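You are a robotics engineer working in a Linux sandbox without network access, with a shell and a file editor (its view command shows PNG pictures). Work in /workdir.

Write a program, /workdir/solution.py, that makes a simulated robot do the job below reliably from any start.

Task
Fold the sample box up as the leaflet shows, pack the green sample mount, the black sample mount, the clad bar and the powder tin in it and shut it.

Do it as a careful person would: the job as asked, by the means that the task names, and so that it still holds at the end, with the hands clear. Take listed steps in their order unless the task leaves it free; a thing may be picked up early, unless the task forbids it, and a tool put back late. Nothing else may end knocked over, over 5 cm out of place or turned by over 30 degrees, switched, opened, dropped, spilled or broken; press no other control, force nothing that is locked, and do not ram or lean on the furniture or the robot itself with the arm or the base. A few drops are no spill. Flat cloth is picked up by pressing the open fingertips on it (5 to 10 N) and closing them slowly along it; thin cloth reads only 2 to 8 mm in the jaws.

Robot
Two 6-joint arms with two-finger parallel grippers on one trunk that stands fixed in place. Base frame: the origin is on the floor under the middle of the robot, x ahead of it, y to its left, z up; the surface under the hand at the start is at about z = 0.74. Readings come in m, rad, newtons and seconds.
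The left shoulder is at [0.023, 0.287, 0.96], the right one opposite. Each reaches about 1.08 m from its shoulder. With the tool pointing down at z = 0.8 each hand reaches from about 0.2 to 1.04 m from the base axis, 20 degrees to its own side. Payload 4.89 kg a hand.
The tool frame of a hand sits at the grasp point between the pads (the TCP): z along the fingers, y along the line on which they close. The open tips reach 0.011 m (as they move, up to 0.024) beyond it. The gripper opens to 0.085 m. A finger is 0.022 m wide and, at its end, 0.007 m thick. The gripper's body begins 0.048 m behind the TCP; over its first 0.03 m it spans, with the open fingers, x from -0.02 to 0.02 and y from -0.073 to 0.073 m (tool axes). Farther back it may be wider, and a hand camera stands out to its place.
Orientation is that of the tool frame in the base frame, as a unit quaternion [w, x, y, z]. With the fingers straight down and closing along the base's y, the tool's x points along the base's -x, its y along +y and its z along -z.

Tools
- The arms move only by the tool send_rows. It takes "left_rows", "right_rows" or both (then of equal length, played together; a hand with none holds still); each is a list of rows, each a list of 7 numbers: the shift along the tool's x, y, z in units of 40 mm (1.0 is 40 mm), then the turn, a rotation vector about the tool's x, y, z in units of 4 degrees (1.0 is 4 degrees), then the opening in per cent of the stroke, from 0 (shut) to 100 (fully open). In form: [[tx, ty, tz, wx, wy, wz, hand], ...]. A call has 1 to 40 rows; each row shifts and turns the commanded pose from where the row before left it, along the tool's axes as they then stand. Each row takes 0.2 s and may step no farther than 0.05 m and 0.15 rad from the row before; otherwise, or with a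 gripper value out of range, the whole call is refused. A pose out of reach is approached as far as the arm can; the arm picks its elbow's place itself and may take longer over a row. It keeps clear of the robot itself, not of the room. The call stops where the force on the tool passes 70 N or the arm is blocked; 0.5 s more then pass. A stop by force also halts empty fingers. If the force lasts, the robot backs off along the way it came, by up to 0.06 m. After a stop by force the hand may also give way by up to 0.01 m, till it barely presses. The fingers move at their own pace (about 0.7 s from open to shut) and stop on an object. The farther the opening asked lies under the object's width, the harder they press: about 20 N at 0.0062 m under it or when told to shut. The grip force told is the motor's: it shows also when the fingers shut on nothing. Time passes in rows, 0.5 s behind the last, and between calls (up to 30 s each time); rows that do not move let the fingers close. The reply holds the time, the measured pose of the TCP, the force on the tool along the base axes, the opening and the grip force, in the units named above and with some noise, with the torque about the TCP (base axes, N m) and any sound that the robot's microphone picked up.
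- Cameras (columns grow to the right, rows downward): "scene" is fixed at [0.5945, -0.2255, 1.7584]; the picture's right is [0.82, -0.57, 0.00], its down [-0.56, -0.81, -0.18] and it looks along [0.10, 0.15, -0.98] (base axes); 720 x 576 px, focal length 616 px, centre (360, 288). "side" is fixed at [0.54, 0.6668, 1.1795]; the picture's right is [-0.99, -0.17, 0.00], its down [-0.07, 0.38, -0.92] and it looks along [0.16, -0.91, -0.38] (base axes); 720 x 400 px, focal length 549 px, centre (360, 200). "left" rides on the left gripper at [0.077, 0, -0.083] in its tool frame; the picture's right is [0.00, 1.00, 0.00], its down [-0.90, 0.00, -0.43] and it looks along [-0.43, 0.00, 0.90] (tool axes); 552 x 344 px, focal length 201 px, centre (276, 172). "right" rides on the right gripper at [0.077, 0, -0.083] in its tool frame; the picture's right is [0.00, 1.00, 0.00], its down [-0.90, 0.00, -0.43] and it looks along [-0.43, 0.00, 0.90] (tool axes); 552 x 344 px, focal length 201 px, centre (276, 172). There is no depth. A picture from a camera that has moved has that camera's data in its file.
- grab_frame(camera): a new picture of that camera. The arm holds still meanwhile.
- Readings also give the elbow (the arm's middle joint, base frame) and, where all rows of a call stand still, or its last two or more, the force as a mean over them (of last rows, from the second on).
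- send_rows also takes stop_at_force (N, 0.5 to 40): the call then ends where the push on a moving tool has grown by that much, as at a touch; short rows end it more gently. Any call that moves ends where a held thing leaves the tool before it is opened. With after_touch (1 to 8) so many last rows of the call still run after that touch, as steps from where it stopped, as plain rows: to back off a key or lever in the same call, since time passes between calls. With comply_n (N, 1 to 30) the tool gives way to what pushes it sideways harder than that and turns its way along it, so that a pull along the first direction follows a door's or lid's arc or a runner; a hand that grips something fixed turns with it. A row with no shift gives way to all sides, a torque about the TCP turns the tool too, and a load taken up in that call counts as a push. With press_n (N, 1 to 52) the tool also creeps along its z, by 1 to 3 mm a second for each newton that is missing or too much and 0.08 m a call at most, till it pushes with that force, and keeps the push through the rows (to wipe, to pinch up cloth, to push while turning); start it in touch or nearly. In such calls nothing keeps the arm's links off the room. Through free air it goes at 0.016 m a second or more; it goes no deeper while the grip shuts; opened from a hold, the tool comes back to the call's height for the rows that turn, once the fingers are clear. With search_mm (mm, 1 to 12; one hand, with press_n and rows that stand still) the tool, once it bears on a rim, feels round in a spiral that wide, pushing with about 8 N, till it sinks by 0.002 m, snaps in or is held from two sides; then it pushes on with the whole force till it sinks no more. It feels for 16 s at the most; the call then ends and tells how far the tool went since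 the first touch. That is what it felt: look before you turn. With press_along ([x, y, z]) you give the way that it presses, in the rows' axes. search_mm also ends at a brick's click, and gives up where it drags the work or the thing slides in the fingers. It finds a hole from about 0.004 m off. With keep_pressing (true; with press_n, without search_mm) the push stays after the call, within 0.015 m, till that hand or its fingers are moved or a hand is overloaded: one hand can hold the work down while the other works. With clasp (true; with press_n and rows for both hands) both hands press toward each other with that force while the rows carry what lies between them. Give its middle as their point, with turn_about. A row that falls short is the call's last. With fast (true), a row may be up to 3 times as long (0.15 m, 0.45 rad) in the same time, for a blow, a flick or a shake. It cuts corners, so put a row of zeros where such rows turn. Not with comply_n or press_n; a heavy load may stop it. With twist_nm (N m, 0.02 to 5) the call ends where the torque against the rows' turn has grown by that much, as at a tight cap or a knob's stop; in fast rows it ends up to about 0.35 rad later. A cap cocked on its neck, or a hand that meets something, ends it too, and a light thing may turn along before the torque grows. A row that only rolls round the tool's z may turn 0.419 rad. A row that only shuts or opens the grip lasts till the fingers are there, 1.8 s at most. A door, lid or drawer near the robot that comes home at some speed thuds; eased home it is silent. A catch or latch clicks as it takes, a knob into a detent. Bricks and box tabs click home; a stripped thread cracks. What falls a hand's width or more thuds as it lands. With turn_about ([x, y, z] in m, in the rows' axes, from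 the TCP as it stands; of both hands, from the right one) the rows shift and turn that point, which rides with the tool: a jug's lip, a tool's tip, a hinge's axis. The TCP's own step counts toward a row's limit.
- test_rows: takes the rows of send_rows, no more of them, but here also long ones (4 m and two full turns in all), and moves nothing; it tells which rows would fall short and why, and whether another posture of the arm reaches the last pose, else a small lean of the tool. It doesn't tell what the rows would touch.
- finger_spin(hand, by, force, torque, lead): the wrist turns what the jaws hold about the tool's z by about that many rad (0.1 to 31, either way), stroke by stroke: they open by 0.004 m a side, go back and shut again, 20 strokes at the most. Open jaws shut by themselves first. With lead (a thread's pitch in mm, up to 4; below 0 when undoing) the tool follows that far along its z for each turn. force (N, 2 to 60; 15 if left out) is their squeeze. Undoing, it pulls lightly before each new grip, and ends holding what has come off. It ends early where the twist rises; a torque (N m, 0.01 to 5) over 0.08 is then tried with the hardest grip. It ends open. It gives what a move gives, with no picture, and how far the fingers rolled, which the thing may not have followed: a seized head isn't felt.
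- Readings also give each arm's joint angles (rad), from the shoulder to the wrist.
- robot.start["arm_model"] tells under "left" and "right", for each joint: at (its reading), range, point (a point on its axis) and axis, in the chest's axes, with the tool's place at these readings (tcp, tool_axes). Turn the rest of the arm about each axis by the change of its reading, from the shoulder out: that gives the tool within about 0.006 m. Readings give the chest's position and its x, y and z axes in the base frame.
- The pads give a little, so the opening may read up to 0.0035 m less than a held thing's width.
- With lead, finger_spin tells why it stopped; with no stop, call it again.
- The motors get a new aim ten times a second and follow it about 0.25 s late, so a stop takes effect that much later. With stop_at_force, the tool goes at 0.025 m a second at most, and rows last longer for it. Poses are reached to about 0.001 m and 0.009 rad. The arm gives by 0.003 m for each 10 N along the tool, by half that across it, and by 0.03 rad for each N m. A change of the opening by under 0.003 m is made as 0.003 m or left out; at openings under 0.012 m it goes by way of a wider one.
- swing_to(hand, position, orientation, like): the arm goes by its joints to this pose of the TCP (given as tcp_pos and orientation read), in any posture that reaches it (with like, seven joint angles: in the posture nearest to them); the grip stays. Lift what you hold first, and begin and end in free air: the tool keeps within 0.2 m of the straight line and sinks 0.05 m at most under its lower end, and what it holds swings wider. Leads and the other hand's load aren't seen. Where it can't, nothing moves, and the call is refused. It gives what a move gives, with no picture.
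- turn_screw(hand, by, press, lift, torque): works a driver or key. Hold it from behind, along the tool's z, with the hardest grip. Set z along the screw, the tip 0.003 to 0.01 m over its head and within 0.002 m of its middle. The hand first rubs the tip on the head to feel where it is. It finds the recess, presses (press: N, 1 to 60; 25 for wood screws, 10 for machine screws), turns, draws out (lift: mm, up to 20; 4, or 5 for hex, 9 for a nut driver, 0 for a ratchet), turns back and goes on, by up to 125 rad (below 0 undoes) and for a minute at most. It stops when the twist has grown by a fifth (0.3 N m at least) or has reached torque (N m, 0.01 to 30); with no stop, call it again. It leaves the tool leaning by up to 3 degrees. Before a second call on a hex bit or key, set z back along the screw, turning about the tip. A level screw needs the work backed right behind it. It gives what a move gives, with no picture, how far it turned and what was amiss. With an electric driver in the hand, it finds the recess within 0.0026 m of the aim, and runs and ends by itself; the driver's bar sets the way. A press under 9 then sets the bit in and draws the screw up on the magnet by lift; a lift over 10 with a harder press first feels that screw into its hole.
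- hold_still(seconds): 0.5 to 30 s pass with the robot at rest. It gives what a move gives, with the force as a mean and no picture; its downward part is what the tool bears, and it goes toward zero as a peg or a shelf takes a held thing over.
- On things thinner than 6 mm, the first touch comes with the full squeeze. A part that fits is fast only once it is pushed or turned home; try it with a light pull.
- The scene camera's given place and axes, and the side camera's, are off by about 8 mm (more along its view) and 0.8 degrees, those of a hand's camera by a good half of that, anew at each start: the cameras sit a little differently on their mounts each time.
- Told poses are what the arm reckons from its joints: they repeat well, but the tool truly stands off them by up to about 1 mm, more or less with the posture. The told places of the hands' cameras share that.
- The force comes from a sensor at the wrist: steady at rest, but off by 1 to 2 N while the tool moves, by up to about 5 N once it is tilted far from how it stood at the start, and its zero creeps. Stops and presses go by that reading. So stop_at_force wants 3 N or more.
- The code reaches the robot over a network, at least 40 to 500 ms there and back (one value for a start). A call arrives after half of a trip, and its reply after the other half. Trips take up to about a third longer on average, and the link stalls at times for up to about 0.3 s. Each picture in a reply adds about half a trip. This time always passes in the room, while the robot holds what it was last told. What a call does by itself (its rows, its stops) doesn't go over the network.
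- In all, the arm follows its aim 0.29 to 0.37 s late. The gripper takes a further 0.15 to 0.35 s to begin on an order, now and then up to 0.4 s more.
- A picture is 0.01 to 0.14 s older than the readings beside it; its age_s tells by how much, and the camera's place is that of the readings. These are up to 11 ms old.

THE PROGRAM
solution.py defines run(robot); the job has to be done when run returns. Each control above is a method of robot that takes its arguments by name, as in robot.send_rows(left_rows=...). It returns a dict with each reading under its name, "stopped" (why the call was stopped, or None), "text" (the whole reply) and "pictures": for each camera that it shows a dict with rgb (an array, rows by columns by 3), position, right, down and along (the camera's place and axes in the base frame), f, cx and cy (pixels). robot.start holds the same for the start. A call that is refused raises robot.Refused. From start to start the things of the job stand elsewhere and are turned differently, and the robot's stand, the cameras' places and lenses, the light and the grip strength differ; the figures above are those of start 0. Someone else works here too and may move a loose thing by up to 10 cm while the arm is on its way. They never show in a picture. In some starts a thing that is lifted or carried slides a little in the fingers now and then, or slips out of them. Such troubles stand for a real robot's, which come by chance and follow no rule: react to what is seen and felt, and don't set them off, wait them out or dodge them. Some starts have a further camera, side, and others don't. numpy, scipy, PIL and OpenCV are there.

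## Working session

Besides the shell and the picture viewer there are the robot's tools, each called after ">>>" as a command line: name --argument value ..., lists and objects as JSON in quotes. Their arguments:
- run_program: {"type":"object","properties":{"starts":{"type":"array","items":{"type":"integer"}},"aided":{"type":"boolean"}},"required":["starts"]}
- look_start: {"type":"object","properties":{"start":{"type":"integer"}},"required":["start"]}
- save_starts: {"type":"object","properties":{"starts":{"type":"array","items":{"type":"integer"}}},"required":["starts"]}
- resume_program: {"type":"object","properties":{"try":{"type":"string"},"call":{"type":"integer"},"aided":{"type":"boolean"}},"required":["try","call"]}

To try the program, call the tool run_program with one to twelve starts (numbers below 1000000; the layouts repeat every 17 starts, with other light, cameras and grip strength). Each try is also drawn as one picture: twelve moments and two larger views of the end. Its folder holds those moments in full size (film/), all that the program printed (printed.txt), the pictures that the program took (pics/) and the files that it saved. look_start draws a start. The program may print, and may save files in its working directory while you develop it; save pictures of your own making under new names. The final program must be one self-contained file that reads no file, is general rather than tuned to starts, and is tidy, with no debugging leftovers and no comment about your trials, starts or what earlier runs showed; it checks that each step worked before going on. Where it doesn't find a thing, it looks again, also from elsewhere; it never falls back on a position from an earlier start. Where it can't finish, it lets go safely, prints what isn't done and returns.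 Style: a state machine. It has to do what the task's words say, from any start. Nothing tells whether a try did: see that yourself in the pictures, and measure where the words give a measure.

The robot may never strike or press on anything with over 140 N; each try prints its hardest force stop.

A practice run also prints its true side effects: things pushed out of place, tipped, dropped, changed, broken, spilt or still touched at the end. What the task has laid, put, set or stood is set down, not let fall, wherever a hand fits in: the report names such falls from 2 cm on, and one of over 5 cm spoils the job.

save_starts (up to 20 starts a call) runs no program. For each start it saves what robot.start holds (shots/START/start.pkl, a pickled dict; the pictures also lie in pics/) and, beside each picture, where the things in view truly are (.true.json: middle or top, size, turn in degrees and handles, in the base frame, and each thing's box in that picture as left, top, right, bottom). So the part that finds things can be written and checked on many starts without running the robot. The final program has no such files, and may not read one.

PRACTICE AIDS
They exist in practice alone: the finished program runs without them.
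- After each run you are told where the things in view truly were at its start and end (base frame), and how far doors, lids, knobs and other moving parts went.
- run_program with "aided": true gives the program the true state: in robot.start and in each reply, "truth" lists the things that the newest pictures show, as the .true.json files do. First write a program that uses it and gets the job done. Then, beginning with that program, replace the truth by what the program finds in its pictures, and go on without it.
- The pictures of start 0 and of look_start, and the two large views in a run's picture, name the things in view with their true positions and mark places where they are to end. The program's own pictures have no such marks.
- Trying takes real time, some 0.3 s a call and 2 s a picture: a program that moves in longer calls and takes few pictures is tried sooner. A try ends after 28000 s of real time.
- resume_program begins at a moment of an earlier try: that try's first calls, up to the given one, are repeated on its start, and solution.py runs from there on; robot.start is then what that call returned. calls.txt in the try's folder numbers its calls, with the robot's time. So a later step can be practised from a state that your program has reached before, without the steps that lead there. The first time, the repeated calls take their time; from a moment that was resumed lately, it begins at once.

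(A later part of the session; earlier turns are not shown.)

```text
truly, at the start (base frame, m): sample box middle [0.62, -0.109, 0.741], turned -117.0 degrees; green sample mount middle [0.599, 0.182, 0.75], turned -162.0 degrees; sample box inside top [0.621, -0.11, 0.743], turned -117.0 degrees; black sample mount middle [0.584, 0.111, 0.75], turned -168.0 degrees; clad bar middle [0.467, -0.339, 0.749], turned 64.0 degrees; powder tin middle [0.492, -0.478, 0.752], turned -54.0 degrees; sample box left front ear middle [0.584, 0.034, 0.741], turned to 0.0 degrees (shut 90.0, open 0.0); outer cone middle [0.63, 0.315, 0.876], turned -90.0 degrees; union nut middle [0.63, 0.315, 0.839], turned -90.0 degrees; sample box inner wall middle [0.494, -0.044, 0.741], turned to 0.0 degrees (shut 90.0, open 0.0); sample box wall top middle [0.514, -0.054, 0.741], turned to 0.0 degrees (shut 90.0, open 0.0); sample box left side middle [0.671, -0.01, 0.741], turned to 0.0 degrees (shut 90.0, open 0.0); sample box front wall middle [0.534, -0.065, 0.741], turned to -0.0 degrees (shut 90.0, open 0.0); scrap tray middle [0.71, 0.16, 0.752], turned -90.0 degrees; sample box right back ear middle [0.653, -0.251, 0.741], turned to 0.0 degrees (shut 90.0, open 0.0); sample box right lid wing middle [0.741, -0.286, 0.741], turned to 0.0 degrees (shut 90.0, open 0.0)
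truly, at the end (base frame, m): sample box middle [0.521, -0.136, 0.741], turned -90.0 degrees; green sample mount middle [0.494, -0.103, 0.753], turned -161.0 degrees; sample box inside top [0.523, -0.136, 0.743], turned -90.0 degrees; black sample mount middle [0.548, -0.103, 0.753], turned -167.0 degrees; clad bar middle [0.554, -0.169, 0.752], turned 91.0 degrees; powder tin middle [0.499, -0.169, 0.755], turned -54.0 degrees; sample box right front ear middle [0.448, -0.204, 0.761], turned to 89.5 degrees (shut 90.0, open 0.0); outer cone middle [0.63, 0.315, 0.876], turned -90.0 degrees; sample box wall top middle [0.448, -0.136, 0.78], turned to 92.0 degrees (shut 90.0, open 0.0); sample box right side middle [0.522, -0.227, 0.761], turned to 89.8 degrees (shut 90.0, open 0.0); sample box right lid wing middle [0.525, -0.223, 0.763], turned to 87.1 degrees (shut 90.0, open 0.0); union nut middle [0.63, 0.315, 0.839], turned -90.0 degrees; sample box front wall middle [0.444, -0.136, 0.761], turned to 89.2 degrees (shut 90.0, open 0.0); sample box inner wall middle [0.452, -0.136, 0.761], turned to 87.0 degrees (shut 90.0, open 0.0); sample box lid flap middle [0.457, -0.136, 0.76], turned to 95.8 degrees (shut 90.0, open 0.0); burnt lens middle [0.6, 0.455, 0.748], turned -90.0 degrees
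truly, parts that move: sample box left front ear turns from 90 (shut) to 0 (open) degrees: 0 at the start, -37.7 to 153.1 on the way, 89.5 at the end; sample box inner wall turns from 90 (shut) to 0 (open) degrees: 0 at the start, -0.3 to 109 on the way, 87 at the end; sample box wall top turns from 90 (shut) to 0 (open) degrees: 0 at the start, -0.1 to 98.9 on the way, 92 at the end; sample box left side turns from 90 (shut) to 0 (open) degrees: 0 at the start, -0.1 to 148.7 on the way, 89.3 at the end; sample box front wall turns from 90 (shut) to 0 (open) degrees: -0 at the start, -0 to 90.8 on the way, 89.2 at the end; sample box right back ear turns from 90 (shut) to 0 (open) degrees: 0 at the start, -50.4 to 154.7 on the way, 90.2 at the end; sample box right lid wing turns from 90 (shut) to 0 (open) degrees: 0 at the start, 0 to 123 on the way, 87.1 at the end; sample box right front ear turns from 90 (shut) to 0 (open) degrees: 0 at the start, -50.5 to 153.8 on the way, 89.5 at the end
The box is folded, packed and shut.

start 263: the program ran to its end; ended at 1127 s after 445 calls; force stops 0; side effects: none; picture: runs/090_start263/film.png
truly, at the start (base frame, m): sample box middle [0.57, -0.135, 0.741], turned -77.0 degrees; green sample mount middle [0.594, 0.137, 0.75], turned -100.0 degrees; sample box inside top [0.572, -0.135, 0.743], turned -77.0 degrees; black sample mount middle [0.541, 0.054, 0.75], turned -107.0 degrees; clad bar middle [0.534, -0.432, 0.749], turned -110.0 degrees; powder tin middle [0.74, -0.37, 0.752], turned -47.0 degrees; sample box right front ear middle [0.501, -0.265, 0.741], turned to 0.0 degrees (shut 90.0, open 0.0); sample box left side middle [0.545, -0.027, 0.741], turned to 0.0 degrees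 (shut 90.0, open 0.0); outer cone middle [0.63, 0.315, 0.876], turned -90.0 degrees; sample box left back ear middle [0.638, -0.005, 0.741], turned to 0.0 degrees (shut 90.0, open 0.0); union nut middle [0.63, 0.315, 0.839], turned -90.0 degrees; sample box left front ear middle [0.45, -0.049, 0.741], turned to 0.0 degrees (shut 90.0, open 0.0); sample box inner wall middle [0.432, -0.167, 0.741], turned to 0.0 degrees (shut 90.0, open 0.0); sample box wall top middle [0.454, -0.162, 0.741], turned to 0.0 degrees (shut 90.0, open 0.0); scrap tray middle [0.71, 0.16, 0.752], turned -90.0 degrees; sample box right side middle [0.596, -0.243, 0.741], turned to 0.0 degrees (shut 90.0, open 0.0)
truly, at the end (base frame, m): sample box middle [0.516, -0.144, 0.741], turned -84.0 degrees; green sample mount middle [0.486, -0.112, 0.753], turned -95.0 degrees; sample box inside top [0.518, -0.144, 0.743], turned -84.0 degrees; black sample mount middle [0.541, -0.107, 0.753], turned -102.0 degrees; clad bar middle [0.55, -0.173, 0.752], turned -85.0 degrees; powder tin middle [0.497, -0.178, 0.755], turned -41.0 degrees; sample box right front ear middle [0.449, -0.218, 0.761], turned to 89.5 degrees (shut 90.0, open 0.0); sample box wall top middle [0.443, -0.151, 0.78], turned to 89.4 degrees (shut 90.0, open 0.0); outer cone middle [0.63, 0.315, 0.876], turned -90.0 degrees; sample box front wall middle [0.439, -0.152, 0.761], turned to 89.2 degrees (shut 90.0, open 0.0); sample box right side middle [0.525, -0.235, 0.761], turned to 89.5 degrees (shut 90.0, open 0.0); sample box inner wall middle [0.446, -0.151, 0.761], turned to 89.6 degrees (shut 90.0, open 0.0); sample box right lid wing middle [0.527, -0.231, 0.762], turned to 87.1 degrees (shut 90.0, open 0.0); union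 nut middle [0.63, 0.315, 0.839], turned -90.0 degrees; sample box lid flap middle [0.453, -0.15, 0.758], turned to 102.0 degrees (shut 90.0, open 0.0); burnt lens middle [0.6, 0.455, 0.748], turned -90.0 degrees
truly, parts that move: sample box right front ear turns from 90 (shut) to 0 (open) degrees: 0 at the start, -44.1 to 151.9 on the way, 89.5 at the end; sample box left side turns from 90 (shut) to 0 (open) degrees: 0 at the start, -0.1 to 151.7 on the way, 89.8 at the end; sample box left back ear turns from 90 (shut) to 0 (open) degrees: 0 at the start, -49.6 to 155.5 on the way, 90.9 at the end; sample box left front ear turns from 90 (shut) to 0 (open) degrees: 0 at the start, -49.6 to 153.1 on the way, 89.5 at the end; sample box inner wall turns from 90 (shut) to 0 (open) degrees: 0 at the start, -0.1 to 108.7 on the way, 89.6 at the end; sample box wall top turns from 90 (shut) to 0 (open) degrees: 0 at the start, -0.4 to 98.9 on the way, 89.4 at the end; sample box right side turns from 90 (shut) to 0 (open) degrees: 0 at the start, -0.1 to 150.3 on the way, 89.5 at the end; sample box front wall turns from 90 (shut) to 0 (open) degrees: -0 at the start, -0 to 90.8 on the way, 89.2 at the end
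The box is folded, packed and shut.

start 264: the program ran to its end; ended at 1071 s after 496 calls; force stops 0; side effects: none; picture: runs/090_start264/film.png
truly, at the start (base frame, m): sample box middle [0.664, -0.183, 0.741], turned -120.0 degrees; green sample mount middle [0.681, 0.133, 0.75], turned 155.0 degrees; sample box inside top [0.665, -0.184, 0.743], turned -120.0 degrees; black sample mount middle [0.72, 0.017, 0.75], turned 121.0 degrees; clad bar middle [0.635, -0.487, 0.749], turned 34.0 degrees; powder tin middle [0.598, -0.376, 0.752], turned 55.0 degrees; sample box right front ear middle [0.524, -0.232, 0.741], turned to 0.0 degrees (shut 90.0, open 0.0); sample box right side middle [0.609, -0.28, 0.741], turned to 0.0 degrees (shut 90.0, open 0.0); sample box left front ear middle [0.634, -0.039, 0.741], turned to 0.0 degrees (shut 90.0, open 0.0); sample box wall top middle [0.56, -0.124, 0.741], turned to 0.0 degrees (shut 90.0, open 0.0); sample box front wall middle [0.58, -0.136, 0.741], turned to -0.0 degrees (shut 90.0, open 0.0); sample box inner wall middle [0.54, -0.113, 0.741], turned to 0.0 degrees (shut 90.0, open 0.0); sample box right back ear middle [0.692, -0.327, 0.741], turned to 0.0 degrees (shut 90.0, open 0.0); outer cone middle [0.73, 0.315, 0.876], turned -90.0 degrees; union nut middle [0.73, 0.315, 0.839], turned -90.0 degrees; sample box left side middle [0.719, -0.087, 0.741], turned to 0.0 degrees (shut 90.0, open 0.0)
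truly, at the end (base frame, m): sample box middle [0.597, -0.143, 0.741], turned -87.0 degrees; green sample mount middle [0.572, -0.111, 0.753], turned 158.0 degrees; sample box inside top [0.599, -0.143, 0.743], turned -87.0 degrees; black sample mount middle [0.624, -0.107, 0.753], turned 138.0 degrees; clad bar middle [0.628, -0.177, 0.752], turned 93.0 degrees; powder tin middle [0.576, -0.177, 0.755], turned 59.0 degrees; sample box right front ear middle [0.527, -0.213, 0.761], turned to 89.5 degrees (shut 90.0, open 0.0); sample box wall top middle [0.523, -0.146, 0.78], turned to 89.6 degrees (shut 90.0, open 0.0); sample box front wall middle [0.52, -0.146, 0.761], turned to 89.2 degrees (shut 90.0, open 0.0); sample box inner wall middle [0.527, -0.146, 0.761], turned to 89.3 degrees (shut 90.0, open 0.0); sample box lid flap middle [0.533, -0.146, 0.759], turned to 99.0 degrees (shut 90.0, open 0.0); sample box right side middle [0.601, -0.234, 0.761], turned to 89.6 degrees (shut 90.0, open 0.0); sample box right lid wing middle [0.604, -0.23, 0.763], turned to 87.1 degrees (shut 90.0, open 0.0); sample box left front ear middle [0.52, -0.079, 0.761], turned to 89.5 degrees (shut 90.0, open 0.0); sample box lid middle [0.601, -0.142, 0.777], turned to 91.9 degrees (shut 90.0, open 0.0); outer cone middle [0.73, 0.315, 0.876], turned -90.0 degrees
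truly, parts that move: sample box right front ear turns from 90 (shut) to 0 (open) degrees: 0 at the start, -49.2 to 152.9 on the way, 89.5 at the end; sample box right side turns from 90 (shut) to 0 (open) degrees: 0 at the start, -0.1 to 151.6 on the way, 89.6 at the end; sample box left front ear turns from 90 (shut) to 0 (open) degrees: 0 at the start, -37.4 to 152.8 on the way, 89.5 at the end; sample box wall top turns from 90 (shut) to 0 (open) degrees: 0 at the start, -0.5 to 98.7 on the way, 89.6 at the end; sample box front wall turns from 90 (shut) to 0 (open) degrees: -0 at the start, -0 to 90.8 on the way, 89.2 at the end; sample box inner wall turns from 90 (shut) to 0 (open) degrees: 0 at the start, -0.7 to 109.3 on the way, 89.3 at the end; sample box right back ear turns from 90 (shut) to 0 (open) degrees: 0 at the start, -49.2 to 153.6 on the way, 90 at the end; sample box left side turns from 90 (shut) to 0 (open) degrees: 0 at the start, -0.1 to 148.6 on the way, 89.2 at the end
park black sample mount: the black sample mount is not between the fingers
pack powder tin: the powder tin slipped out of the fingers
The box is folded, packed and shut.
```

```bash
cd /workdir && python3 dev/montage66.py 090
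```

```text
(no output)
```

View /workdir/dev/o.png

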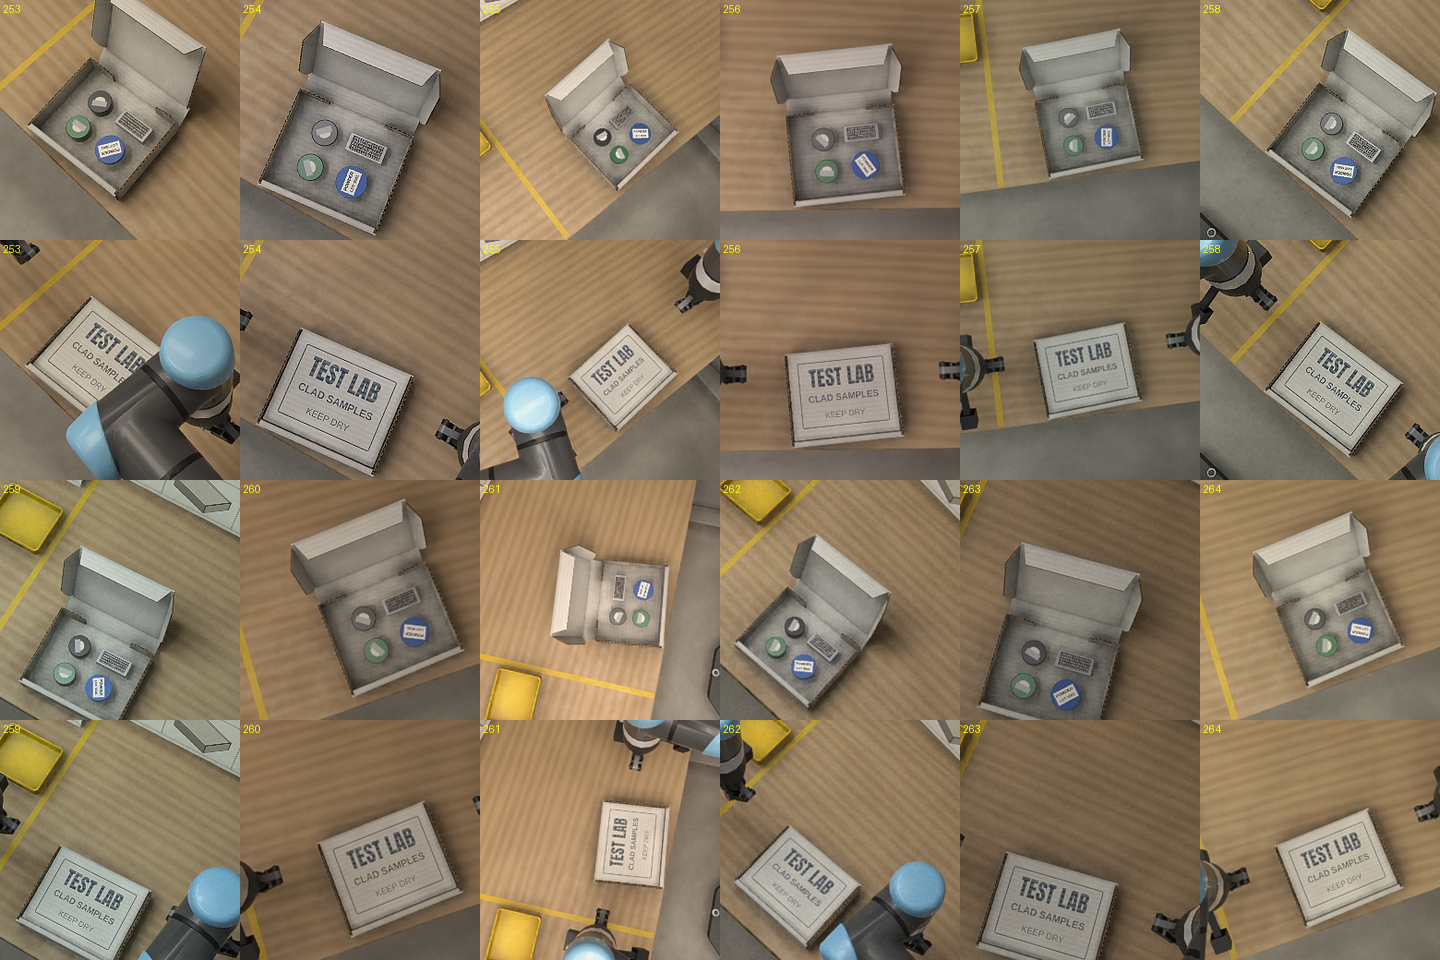

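```bash
cd /workdir && md5sum solution.py dev/final_v11.py && wc solution.py && python3 -m py_compile solution.py && echo ok && grep -n "open(\|imwrite\|truth\|\.save(" solution.py | head
```

```text
0757b1cfbb37fb4580ac9beee74695a4  solution.py
0757b1cfbb37fb4580ac9beee74695a4  dev/final_v11.py
 2035 12101 99780 solution.py
ok
```

>>> run_program --starts '[265,266,267,268,269,270,271,272,273,274,275,276]'

```text
start 265: the program ran to its end; ended at 1077 s after 463 calls; force stops 0; side effects: none; picture: runs/091_start265/film.png
truly, at the start (base frame, m): sample box middle [0.613, -0.225, 0.742], turned -64.0 degrees; green sample mount middle [0.466, -0.064, 0.75], turned 173.0 degrees; sample box inside top [0.615, -0.225, 0.743], turned -64.0 degrees; black sample mount middle [0.576, -0.031, 0.75], turned -170.0 degrees; clad bar middle [0.467, -0.442, 0.749], turned 25.0 degrees; powder tin middle [0.61, -0.454, 0.752], turned 139.0 degrees; outer cone middle [0.63, 0.215, 0.876], turned -90.0 degrees; union nut middle [0.63, 0.215, 0.839], turned -90.0 degrees; sample box inner wall middle [0.486, -0.288, 0.742], turned to 0.0 degrees (shut 90.0, open 0.0); sample box right front ear middle [0.574, -0.368, 0.742], turned to -0.0 degrees (shut 90.0, open 0.0); sample box wall top middle [0.506, -0.278, 0.742], turned to 0.0 degrees (shut 90.0, open 0.0); sample box front wall middle [0.527, -0.268, 0.742], turned to -0.0 degrees (shut 90.0, open 0.0); sample box left back ear middle [0.65, -0.084, 0.742], turned to 0.0 degrees (shut 90.0, open 0.0); sample box left side middle [0.564, -0.126, 0.742], turned to -0.0 degrees (shut 90.0, open 0.0); scrap tray middle [0.71, 0.06, 0.752], turned -90.0 degrees; sample box left lid wing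 middle [0.739, -0.051, 0.741], turned to 0.0 degrees (shut 90.0, open 0.0)
truly, at the end (base frame, m): sample box middle [0.522, -0.186, 0.741], turned -83.0 degrees; green sample mount middle [0.493, -0.156, 0.753], turned -102.0 degrees; sample box inside top [0.524, -0.185, 0.743], turned -83.0 degrees; black sample mount middle [0.547, -0.149, 0.753], turned -162.0 degrees; clad bar middle [0.559, -0.218, 0.752], turned 98.0 degrees; powder tin middle [0.503, -0.221, 0.755], turned 147.0 degrees; sample box right front ear middle [0.458, -0.262, 0.761], turned to 89.5 degrees (shut 90.0, open 0.0); sample box wall top middle [0.449, -0.195, 0.78], turned to 91.8 degrees (shut 90.0, open 0.0); sample box front wall middle [0.446, -0.195, 0.761], turned to 89.2 degrees (shut 90.0, open 0.0); sample box inner wall middle [0.453, -0.195, 0.761], turned to 87.1 degrees (shut 90.0, open 0.0); sample box lid flap middle [0.459, -0.194, 0.758], turned to 98.4 degrees (shut 90.0, open 0.0); sample box right side middle [0.534, -0.277, 0.761], turned to 89.4 degrees (shut 90.0, open 0.0); sample box right lid wing middle [0.536, -0.272, 0.762], turned to 87.1 degrees (shut 90.0, open 0.0); sample box lid middle [0.527, -0.185, 0.777], turned to 92.2 degrees (shut 90.0, open 0.0); sample box left front ear middle [0.441, -0.128, 0.761], turned to 89.5 degrees (shut 90.0, open 0.0); outer cone middle [0.63, 0.215, 0.876], turned -90.0 degrees
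truly, parts that move: sample box inner wall turns from 90 (shut) to 0 (open) degrees: 0 at the start, -0.3 to 108.1 on the way, 87.1 at the end; sample box right front ear turns from 90 (shut) to 0 (open) degrees: -0 at the start, -47.9 to 154.8 on the way, 89.5 at the end; sample box wall top turns from 90 (shut) to 0 (open) degrees: 0 at the start, -0.3 to 98.7 on the way, 91.8 at the end; sample box front wall turns from 90 (shut) to 0 (open) degrees: -0 at the start, -0 to 90.7 on the way, 89.2 at the end; sample box left back ear turns from 90 (shut) to 0 (open) degrees: 0 at the start, -43.1 to 154 on the way, 90 at the end; sample box left side turns from 90 (shut) to 0 (open) degrees: -0 at the start, -0.1 to 150 on the way, 89.3 at the end; sample box left lid wing turns from 90 (shut) to 0 (open) degrees: 0 at the start, 0 to 123.5 on the way, 87.1 at the end; sample box left front ear turns from 90 (shut) to 0 (open) degrees: -0 at the start, -43.1 to 153.7 on the way, 89.5 at the end
pack green sample mount: the green sample mount is not between the fingers
The box is folded, packed and shut.

start 266: the program ran to its end; ended at 1101 s after 493 calls; force stops 0; side effects: none; picture: runs/091_start266/film.png
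truly, at the start (base frame, m): sample box middle [0.579, -0.287, 0.742], turned -104.0 degrees; green sample mount middle [0.566, -0.004, 0.75], turned 153.0 degrees; sample box inside top [0.58, -0.288, 0.743], turned -104.0 degrees; black sample mount middle [0.468, -0.082, 0.75], turned -112.0 degrees; clad bar middle [0.634, -0.481, 0.749], turned -104.0 degrees; powder tin middle [0.769, -0.435, 0.755], turned -49.0 degrees; sample box left front ear middle [0.512, -0.156, 0.742], turned to -0.0 degrees (shut 90.0, open 0.0); sample box left side middle [0.606, -0.18, 0.742], turned to -0.0 degrees (shut 90.0, open 0.0); outer cone middle [0.63, 0.215, 0.876], turned -90.0 degrees; scrap tray middle [0.71, 0.06, 0.752], turned -90.0 degrees; union nut middle [0.63, 0.215, 0.839], turned -90.0 degrees; sample box left back ear middle [0.699, -0.204, 0.742], turned to 0.0 degrees (shut 90.0, open 0.0); sample box front wall middle [0.485, -0.263, 0.742], turned to 0.0 degrees (shut 90.0, open 0.0); sample box right front ear middle [0.457, -0.37, 0.741], turned to 0.0 degrees (shut 90.0, open 0.0); sample box wall top middle [0.463, -0.258, 0.742], turned to 0.0 degrees (shut 90.0, open 0.0); sample box inner wall middle [0.441, -0.252, 0.742], turned to 0.0 degrees (shut 90.0, open 0.0)
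truly, at the end (base frame, m): sample box middle [0.515, -0.178, 0.741], turned -85.0 degrees; green sample mount middle [0.486, -0.147, 0.753], turned 158.0 degrees; sample box inside top [0.517, -0.178, 0.743], turned -85.0 degrees; black sample mount middle [0.541, -0.141, 0.753], turned -107.0 degrees; clad bar middle [0.549, -0.209, 0.752], turned -85.0 degrees; powder tin middle [0.496, -0.211, 0.755], turned -80.0 degrees; sample box right front ear middle [0.448, -0.252, 0.761], turned to 89.5 degrees (shut 90.0, open 0.0); sample box wall top middle [0.442, -0.185, 0.78], turned to 91.2 degrees (shut 90.0, open 0.0); sample box front wall middle [0.438, -0.185, 0.761], turned to 89.2 degrees (shut 90.0, open 0.0); sample box inner wall middle [0.445, -0.184, 0.761], turned to 87.7 degrees (shut 90.0, open 0.0); sample box lid flap middle [0.452, -0.184, 0.759], turned to 99.8 degrees (shut 90.0, open 0.0); sample box right side middle [0.523, -0.269, 0.761], turned to 89.6 degrees (shut 90.0, open 0.0); sample box right lid wing middle [0.525, -0.265, 0.762], turned to 87.1 degrees (shut 90.0, open 0.0); sample box lid middle [0.519, -0.178, 0.777], turned to 92.0 degrees (shut 90.0, open 0.0); sample box left front ear middle [0.436, -0.117, 0.761], turned to 89.5 degrees (shut 90.0, open 0.0); burnt lens middle [0.6, 0.355, 0.748], turned -90.0 degrees
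truly, parts that move: sample box left front ear turns from 90 (shut) to 0 (open) degrees: -0 at the start, -43.1 to 153.2 on the way, 89.5 at the end; sample box left side turns from 90 (shut) to 0 (open) degrees: -0 at the start, -0.1 to 150 on the way, 89.5 at the end; sample box left back ear turns from 90 (shut) to 0 (open) degrees: 0 at the start, -43 to 153.9 on the way, 90 at the end; sample box front wall turns from 90 (shut) to 0 (open) degrees: 0 at the start, 0 to 90.7 on the way, 89.2 at the end; sample box right front ear turns from 90 (shut) to 0 (open) degrees: 0 at the start, -47.3 to 153.8 on the way, 89.5 at the end; sample box wall top turns from 90 (shut) to 0 (open) degrees: 0 at the start, -0.7 to 98.5 on the way, 91.2 at the end; sample box inner wall turns from 90 (shut) to 0 (open) degrees: 0 at the start, -0.8 to 108.8 on the way, 87.7 at the end; sample box right side turns from 90 (shut) to 0 (open) degrees: 0 at the start, -0.1 to 151.1 on the way, 89.6 at the end
park powder tin: the item came down on something
The box is folded, packed and shut.

start 267: the program ran to its end; ended at 1110 s after 453 calls; force stops 0; side effects: none; picture: runs/091_start267/film.png
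truly, at the start (base frame, m): sample box middle [0.562, -0.19, 0.741], turned -65.0 degrees; green sample mount middle [0.535, 0.058, 0.75], turned -35.0 degrees; sample box inside top [0.563, -0.189, 0.743], turned -65.0 degrees; black sample mount middle [0.605, 0.087, 0.75], turned -111.0 degrees; clad bar middle [0.659, -0.488, 0.749], turned -155.0 degrees; powder tin middle [0.581, -0.407, 0.752], turned 88.0 degrees; outer cone middle [0.63, 0.265, 0.876], turned -90.0 degrees; sample box left lid wing middle [0.69, -0.017, 0.741], turned to 0.0 degrees (shut 90.0, open 0.0); scrap tray middle [0.71, 0.11, 0.752], turned -90.0 degrees; sample box left back ear middle [0.601, -0.049, 0.741], turned to 0.0 degrees (shut 90.0, open 0.0); union nut middle [0.63, 0.265, 0.839], turned -90.0 degrees; sample box lid middle [0.731, -0.11, 0.741], turned to 0.0 degrees (shut 90.0, open 0.0); sample box left side middle [0.514, -0.089, 0.741], turned to 0.0 degrees (shut 90.0, open 0.0); sample box back wall middle [0.649, -0.149, 0.741], turned to -0.0 degrees (shut 90.0, open 0.0); sample box lid flap middle [0.809, -0.073, 0.741], turned to 0.0 degrees (shut 90.0, open 0.0); sample box right front ear middle [0.521, -0.332, 0.741], turned to 0.0 degrees (shut 90.0, open 0.0)
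truly, at the end (base frame, m): sample box middle [0.516, -0.144, 0.741], turned -83.0 degrees; green sample mount middle [0.488, -0.114, 0.753], turned -28.0 degrees; sample box inside top [0.518, -0.144, 0.743], turned -83.0 degrees; black sample mount middle [0.542, -0.107, 0.753], turned -104.0 degrees; clad bar middle [0.553, -0.176, 0.752], turned -83.0 degrees; powder tin middle [0.499, -0.178, 0.755], turned 94.0 degrees; sample box right front ear middle [0.451, -0.22, 0.761], turned to 89.5 degrees (shut 90.0, open 0.0); sample box wall top middle [0.443, -0.153, 0.78], turned to 90.2 degrees (shut 90.0, open 0.0); sample box front wall middle [0.44, -0.153, 0.761], turned to 89.2 degrees (shut 90.0, open 0.0); sample box inner wall middle [0.447, -0.152, 0.761], turned to 88.8 degrees (shut 90.0, open 0.0); sample box right side middle [0.527, -0.235, 0.761], turned to 89.3 degrees (shut 90.0, open 0.0); sample box right lid wing middle [0.53, -0.231, 0.762], turned to 87.1 degrees (shut 90.0, open 0.0); sample box lid flap middle [0.452, -0.152, 0.759], turned to 96.8 degrees (shut 90.0, open 0.0); outer cone middle [0.63, 0.265, 0.876], turned -90.0 degrees; union nut middle [0.63, 0.265, 0.839], turned -90.0 degrees; burnt lens middle [0.6, 0.405, 0.748], turned -90.0 degrees
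truly, parts that move: sample box left lid wing turns from 90 (shut) to 0 (open) degrees: 0 at the start, -0.1 to 123.7 on the way, 87.1 at the end; sample box left back ear turns from 90 (shut) to 0 (open) degrees: 0 at the start, -43.7 to 153.2 on the way, 90 at the end; sample box lid turns from 90 (shut) to 0 (open) degrees: 0 at the start, -0.3 to 92 on the way, 92 at the end; sample box left side turns from 90 (shut) to 0 (open) degrees: 0 at the start, -0.1 to 150.2 on the way, 89.3 at the end; sample box back wall turns from 90 (shut) to 0 (open) degrees: -0 at the start, -0.3 to 86.8 on the way, 86.8 at the end; sample box lid flap turns from 90 (shut) to 0 (open) degrees: 0 at the start, 0 to 163.3 on the way, 96.8 at the end; sample box right front ear turns from 90 (shut) to 0 (open) degrees: 0 at the start, -43.3 to 153.4 on the way, 89.5 at the end; sample box inner wall turns from 90 (shut) to 0 (open) degrees: 0 at the start, -0.7 to 109.2 on the way, 88.8 at the end
The box is folded, packed and shut.

start 268: the program ran to its end; ended at 1047 s after 474 calls; force stops 0; side effects: none; picture: runs/091_start268/film.png
truly, at the start (base frame, m): sample box middle [0.713, -0.14, 0.741], turned -87.0 degrees; green sample mount middle [0.618, 0.032, 0.75], turned 40.0 degrees; sample box inside top [0.714, -0.14, 0.743], turned -87.0 degrees; black sample mount middle [0.835, 0.038, 0.75], turned -58.0 degrees; clad bar middle [0.58, -0.363, 0.749], turned 102.0 degrees; powder tin middle [0.741, -0.411, 0.752], turned 127.0 degrees; sample box left front ear middle [0.61, -0.034, 0.741], turned to 0.0 degrees (shut 90.0, open 0.0); sample box left side middle [0.708, -0.029, 0.741], turned to 0.0 degrees (shut 90.0, open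 0.0); outer cone middle [0.73, 0.315, 0.876], turned -90.0 degrees; union nut middle [0.73, 0.315, 0.839], turned -90.0 degrees; scrap tray middle [0.81, 0.16, 0.752], turned -90.0 degrees; sample box left back ear middle [0.803, -0.025, 0.741], turned to 0.0 degrees (shut 90.0, open 0.0); sample box right front ear middle [0.621, -0.256, 0.741], turned to 0.0 degrees (shut 90.0, open 0.0); sample box front wall middle [0.617, -0.145, 0.741], turned to -0.0 degrees (shut 90.0, open 0.0); sample box wall top middle [0.594, -0.146, 0.741], turned to 0.0 degrees (shut 90.0, open 0.0); sample box right side middle [0.718, -0.251, 0.741], turned to 0.0 degrees (shut 90.0, open 0.0)
truly, at the end (base frame, m): sample box middle [0.591, -0.143, 0.741], turned -85.0 degrees; green sample mount middle [0.564, -0.111, 0.753], turned 44.0 degrees; sample box inside top [0.592, -0.143, 0.743], turned -85.0 degrees; black sample mount middle [0.616, -0.106, 0.753], turned -52.0 degrees; clad bar middle [0.626, -0.171, 0.752], turned 95.0 degrees; powder tin middle [0.57, -0.177, 0.755], turned 131.0 degrees; sample box right front ear middle [0.523, -0.216, 0.761], turned to 89.5 degrees (shut 90.0, open 0.0); sample box wall top middle [0.517, -0.149, 0.78], turned to 89.5 degrees (shut 90.0, open 0.0); sample box front wall middle [0.514, -0.149, 0.761], turned to 89.2 degrees (shut 90.0, open 0.0); sample box inner wall middle [0.521, -0.149, 0.761], turned to 89.4 degrees (shut 90.0, open 0.0); sample box lid flap middle [0.527, -0.148, 0.758], turned to 98.7 degrees (shut 90.0, open 0.0); sample box right side middle [0.599, -0.234, 0.761], turned to 89.5 degrees (shut 90.0, open 0.0); sample box right lid wing middle [0.601, -0.23, 0.762], turned to 87.1 degrees (shut 90.0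, open 0.0); sample box left front ear middle [0.512, -0.082, 0.761], turned to 89.5 degrees (shut 90.0, open 0.0); sample box lid middle [0.595, -0.142, 0.777], turned to 92.2 degrees (shut 90.0, open 0.0); outer cone middle [0.73, 0.315, 0.876], turned -90.0 degrees
truly, parts that move: sample box left front ear turns from 90 (shut) to 0 (open) degrees: 0 at the start, -35.1 to 153.6 on the way, 89.5 at the end; sample box left side turns from 90 (shut) to 0 (open) degrees: 0 at the start, -0.1 to 148.1 on the way, 89.3 at the end; sample box left back ear turns from 90 (shut) to 0 (open) degrees: 0 at the start, -35.1 to 153.4 on the way, 90 at the end; sample box right front ear turns from 90 (shut) to 0 (open) degrees: 0 at the start, -46.5 to 153.2 on the way, 89.5 at the end; sample box front wall turns from 90 (shut) to 0 (open) degrees: -0 at the start, -0 to 90.7 on the way, 89.2 at the end; sample box wall top turns from 90 (shut) to 0 (open) degrees: 0 at the start, -0.4 to 98.6 on the way, 89.5 at the end; sample box right side turns from 90 (shut) to 0 (open) degrees: 0 at the start, -0.1 to 150.9 on the way, 89.5 at the end; sample box inner wall turns from 90 (shut) to 0 (open) degrees: 0 at the start, 0 to 108.5 on the way, 89.4 at the end
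The box is folded, packed and shut.

start 269: the program ran to its end; ended at 1122 s after 493 calls; force stops 0; side effects: none; picture: runs/091_start269/film.png
truly, at the start (base frame, m): sample box middle [0.666, -0.234, 0.741], turned -119.0 degrees; green sample mount middle [0.661, 0.084, 0.75], turned 90.0 degrees; sample box inside top [0.667, -0.235, 0.743], turned -119.0 degrees; black sample mount middle [0.604, -0.013, 0.75], turned 51.0 degrees; clad bar middle [0.574, -0.554, 0.749], turned -12.0 degrees; powder tin middle [0.663, -0.428, 0.752], turned -103.0 degrees; outer cone middle [0.68, 0.265, 0.876], turned -90.0 degrees; union nut middle [0.68, 0.265, 0.839], turned -90.0 degrees; sample box right front ear middle [0.527, -0.283, 0.741], turned to 0.0 degrees (shut 90.0, open 0.0); sample box left front ear middle [0.635, -0.09, 0.741], turned to 0.0 degrees (shut 90.0, open 0.0); sample box inner wall middle [0.542, -0.165, 0.741], turned to 0.0 degrees (shut 90.0, open 0.0); sample box right side middle [0.611, -0.331, 0.741], turned to 0.0 degrees (shut 90.0, open 0.0); sample box wall top middle [0.562, -0.176, 0.741], turned to 0.0 degrees (shut 90.0, open 0.0); scrap tray middle [0.76, 0.11, 0.752], turned -90.0 degrees; sample box front wall middle [0.582, -0.187, 0.741], turned to -0.0 degrees (shut 90.0, open 0.0); sample box left side middle [0.72, -0.137, 0.741], turned to 0.0 degrees (shut 90.0, open 0.0)
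truly, at the end (base frame, m): sample box middle [0.565, -0.137, 0.741], turned -86.0 degrees; green sample mount middle [0.537, -0.105, 0.753], turned 93.0 degrees; sample box inside top [0.566, -0.137, 0.743], turned -86.0 degrees; black sample mount middle [0.591, -0.102, 0.753], turned 55.0 degrees; clad bar middle [0.598, -0.169, 0.752], turned -86.0 degrees; powder tin middle [0.545, -0.172, 0.755], turned -99.0 degrees; sample box right front ear middle [0.496, -0.21, 0.761], turned to 89.5 degrees (shut 90.0, open 0.0); sample box wall top middle [0.491, -0.142, 0.781], turned to 89.0 degrees (shut 90.0, open 0.0); sample box front wall middle [0.488, -0.142, 0.761], turned to 89.2 degrees (shut 90.0, open 0.0); sample box inner wall middle [0.495, -0.142, 0.761], turned to 90.0 degrees (shut 90.0, open 0.0); sample box right side middle [0.571, -0.229, 0.761], turned to 89.2 degrees (shut 90.0, open 0.0); sample box lid flap middle [0.5, -0.142, 0.759], turned to 96.1 degrees (shut 90.0, open 0.0); sample box right lid wing middle [0.573, -0.225, 0.763], turned to 87.1 degrees (shut 90.0, open 0.0); outer cone middle [0.68, 0.265, 0.876], turned -90.0 degrees; union nut middle [0.68, 0.265, 0.839], turned -90.0 degrees; burnt lens middle [0.65, 0.405, 0.748], turned -90.0 degrees
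truly, parts that move: sample box right front ear turns from 90 (shut) to 0 (open) degrees: 0 at the start, -44.4 to 154.2 on the way, 89.5 at the end; sample box left front ear turns from 90 (shut) to 0 (open) degrees: 0 at the start, -42.2 to 152.2 on the way, 89.5 at the end; sample box inner wall turns from 90 (shut) to 0 (open) degrees: 0 at the start, 0 to 110.2 on the way, 90 at the end; sample box right side turns from 90 (shut) to 0 (open) degrees: 0 at the start, -0.1 to 150.4 on the way, 89.2 at the end; sample box wall top turns from 90 (shut) to 0 (open) degrees: 0 at the start, -0.3 to 98.3 on the way, 89 at the end; sample box front wall turns from 90 (shut) to 0 (open) degrees: -0 at the start, -0 to 90.7 on the way, 89.2 at the end; sample box left side turns from 90 (shut) to 0 (open) degrees: 0 at the start, -0.1 to 149.8 on the way, 89.2 at the end; sample box back wall turns from 90 (shut) to 0 (open) degrees: -0 at the start, -0.3 to 86.7 on the way, 86.7 at the end
The box is folded, packed and shut.

start 270: the program ran to its end; ended at 1282 s after 529 calls; force stops 0; side effects: none; picture: runs/091_start270/film.png
truly, at the start (base frame, m): sample box middle [0.731, -0.256, 0.741], turned -82.0 degrees; green sample mount middle [0.647, -0.032, 0.75], turned 92.0 degrees; sample box inside top [0.733, -0.256, 0.743], turned -82.0 degrees; black sample mount middle [0.864, -0.048, 0.75], turned -61.0 degrees; clad bar middle [0.974, -0.405, 0.749], turned -41.0 degrees; powder tin middle [0.588, -0.436, 0.752], turned 143.0 degrees; sample box left front ear middle [0.62, -0.159, 0.741], turned to 0.0 degrees (shut 90.0, open 0.0); sample box right front ear middle [0.649, -0.379, 0.741], turned to 0.0 degrees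 (shut 90.0, open 0.0); sample box inner wall middle [0.591, -0.275, 0.741], turned to 0.0 degrees (shut 90.0, open 0.0); sample box wall top middle [0.613, -0.272, 0.741], turned to 0.0 degrees (shut 90.0, open 0.0); sample box left side middle [0.716, -0.146, 0.741], turned to 0.0 degrees (shut 90.0, open 0.0); sample box front wall middle [0.636, -0.269, 0.741], turned to -0.0 degrees (shut 90.0, open 0.0); outer cone middle [0.78, 0.265, 0.876], turned -90.0 degrees; sample box right side middle [0.746, -0.367, 0.741], turned to 0.0 degrees (shut 90.0, open 0.0); union nut middle [0.78, 0.265, 0.839], turned -90.0 degrees; sample box left back ear middle [0.811, -0.134, 0.741], turned to 0.0 degrees (shut 90.0, open 0.0)
truly, at the end (base frame, m): sample box middle [0.64, -0.15, 0.741], turned -86.0 degrees; green sample mount middle [0.61, -0.119, 0.753], turned 96.0 degrees; sample box inside top [0.642, -0.15, 0.743], turned -86.0 degrees; black sample mount middle [0.664, -0.115, 0.753], turned -56.0 degrees; clad bar middle [0.674, -0.181, 0.752], turned -86.0 degrees; powder tin middle [0.618, -0.184, 0.755], turned 147.0 degrees; sample box right front ear middle [0.571, -0.222, 0.761], turned to 89.5 degrees (shut 90.0, open 0.0); sample box wall top middle [0.566, -0.155, 0.781], turned to 88.7 degrees (shut 90.0, open 0.0); sample box front wall middle [0.563, -0.155, 0.761], turned to 89.2 degrees (shut 90.0, open 0.0); sample box inner wall middle [0.57, -0.155, 0.761], turned to 90.2 degrees (shut 90.0, open 0.0); sample box lid flap middle [0.577, -0.154, 0.758], turned to 101.1 degrees (shut 90.0, open 0.0); sample box right side middle [0.646, -0.242, 0.761], turned to 89.5 degrees (shut 90.0, open 0.0); sample box right lid wing middle [0.648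, -0.238, 0.762], turned to 87.1 degrees (shut 90.0, open 0.0); sample box left front ear middle [0.562, -0.088, 0.761], turned to 89.5 degrees (shut 90.0, open 0.0)
truly, parts that move: sample box left front ear turns from 90 (shut) to 0 (open) degrees: 0 at the start, -36.5 to 151 on the way, 89.5 at the end; sample box right front ear turns from 90 (shut) to 0 (open) degrees: 0 at the start, -44.6 to 152 on the way, 89.5 at the end; sample box inner wall turns from 90 (shut) to 0 (open) degrees: 0 at the start, -0.5 to 109.3 on the way, 90.2 at the end; sample box wall top turns from 90 (shut) to 0 (open) degrees: 0 at the start, -0.6 to 98 on the way, 88.7 at the end; sample box left side turns from 90 (shut) to 0 (open) degrees: 0 at the start, -0.2 to 148.4 on the way, 89.3 at the end; sample box front wall turns from 90 (shut) to 0 (open) degrees: -0 at the start, -0 to 90.7 on the way, 89.2 at the end; sample box right side turns from 90 (shut) to 0 (open) degrees: 0 at the start, -0.1 to 150.4 on the way, 89.5 at the end; sample box left back ear turns from 90 (shut) to 0 (open) degrees: 0 at the start, -36.5 to 153.6 on the way, 90 at the end
The box is folded, packed and shut.

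start 271: the program ran to its end; ended at 1033 s after 430 calls; force stops 0; side effects: none; picture: runs/091_start271/film.png
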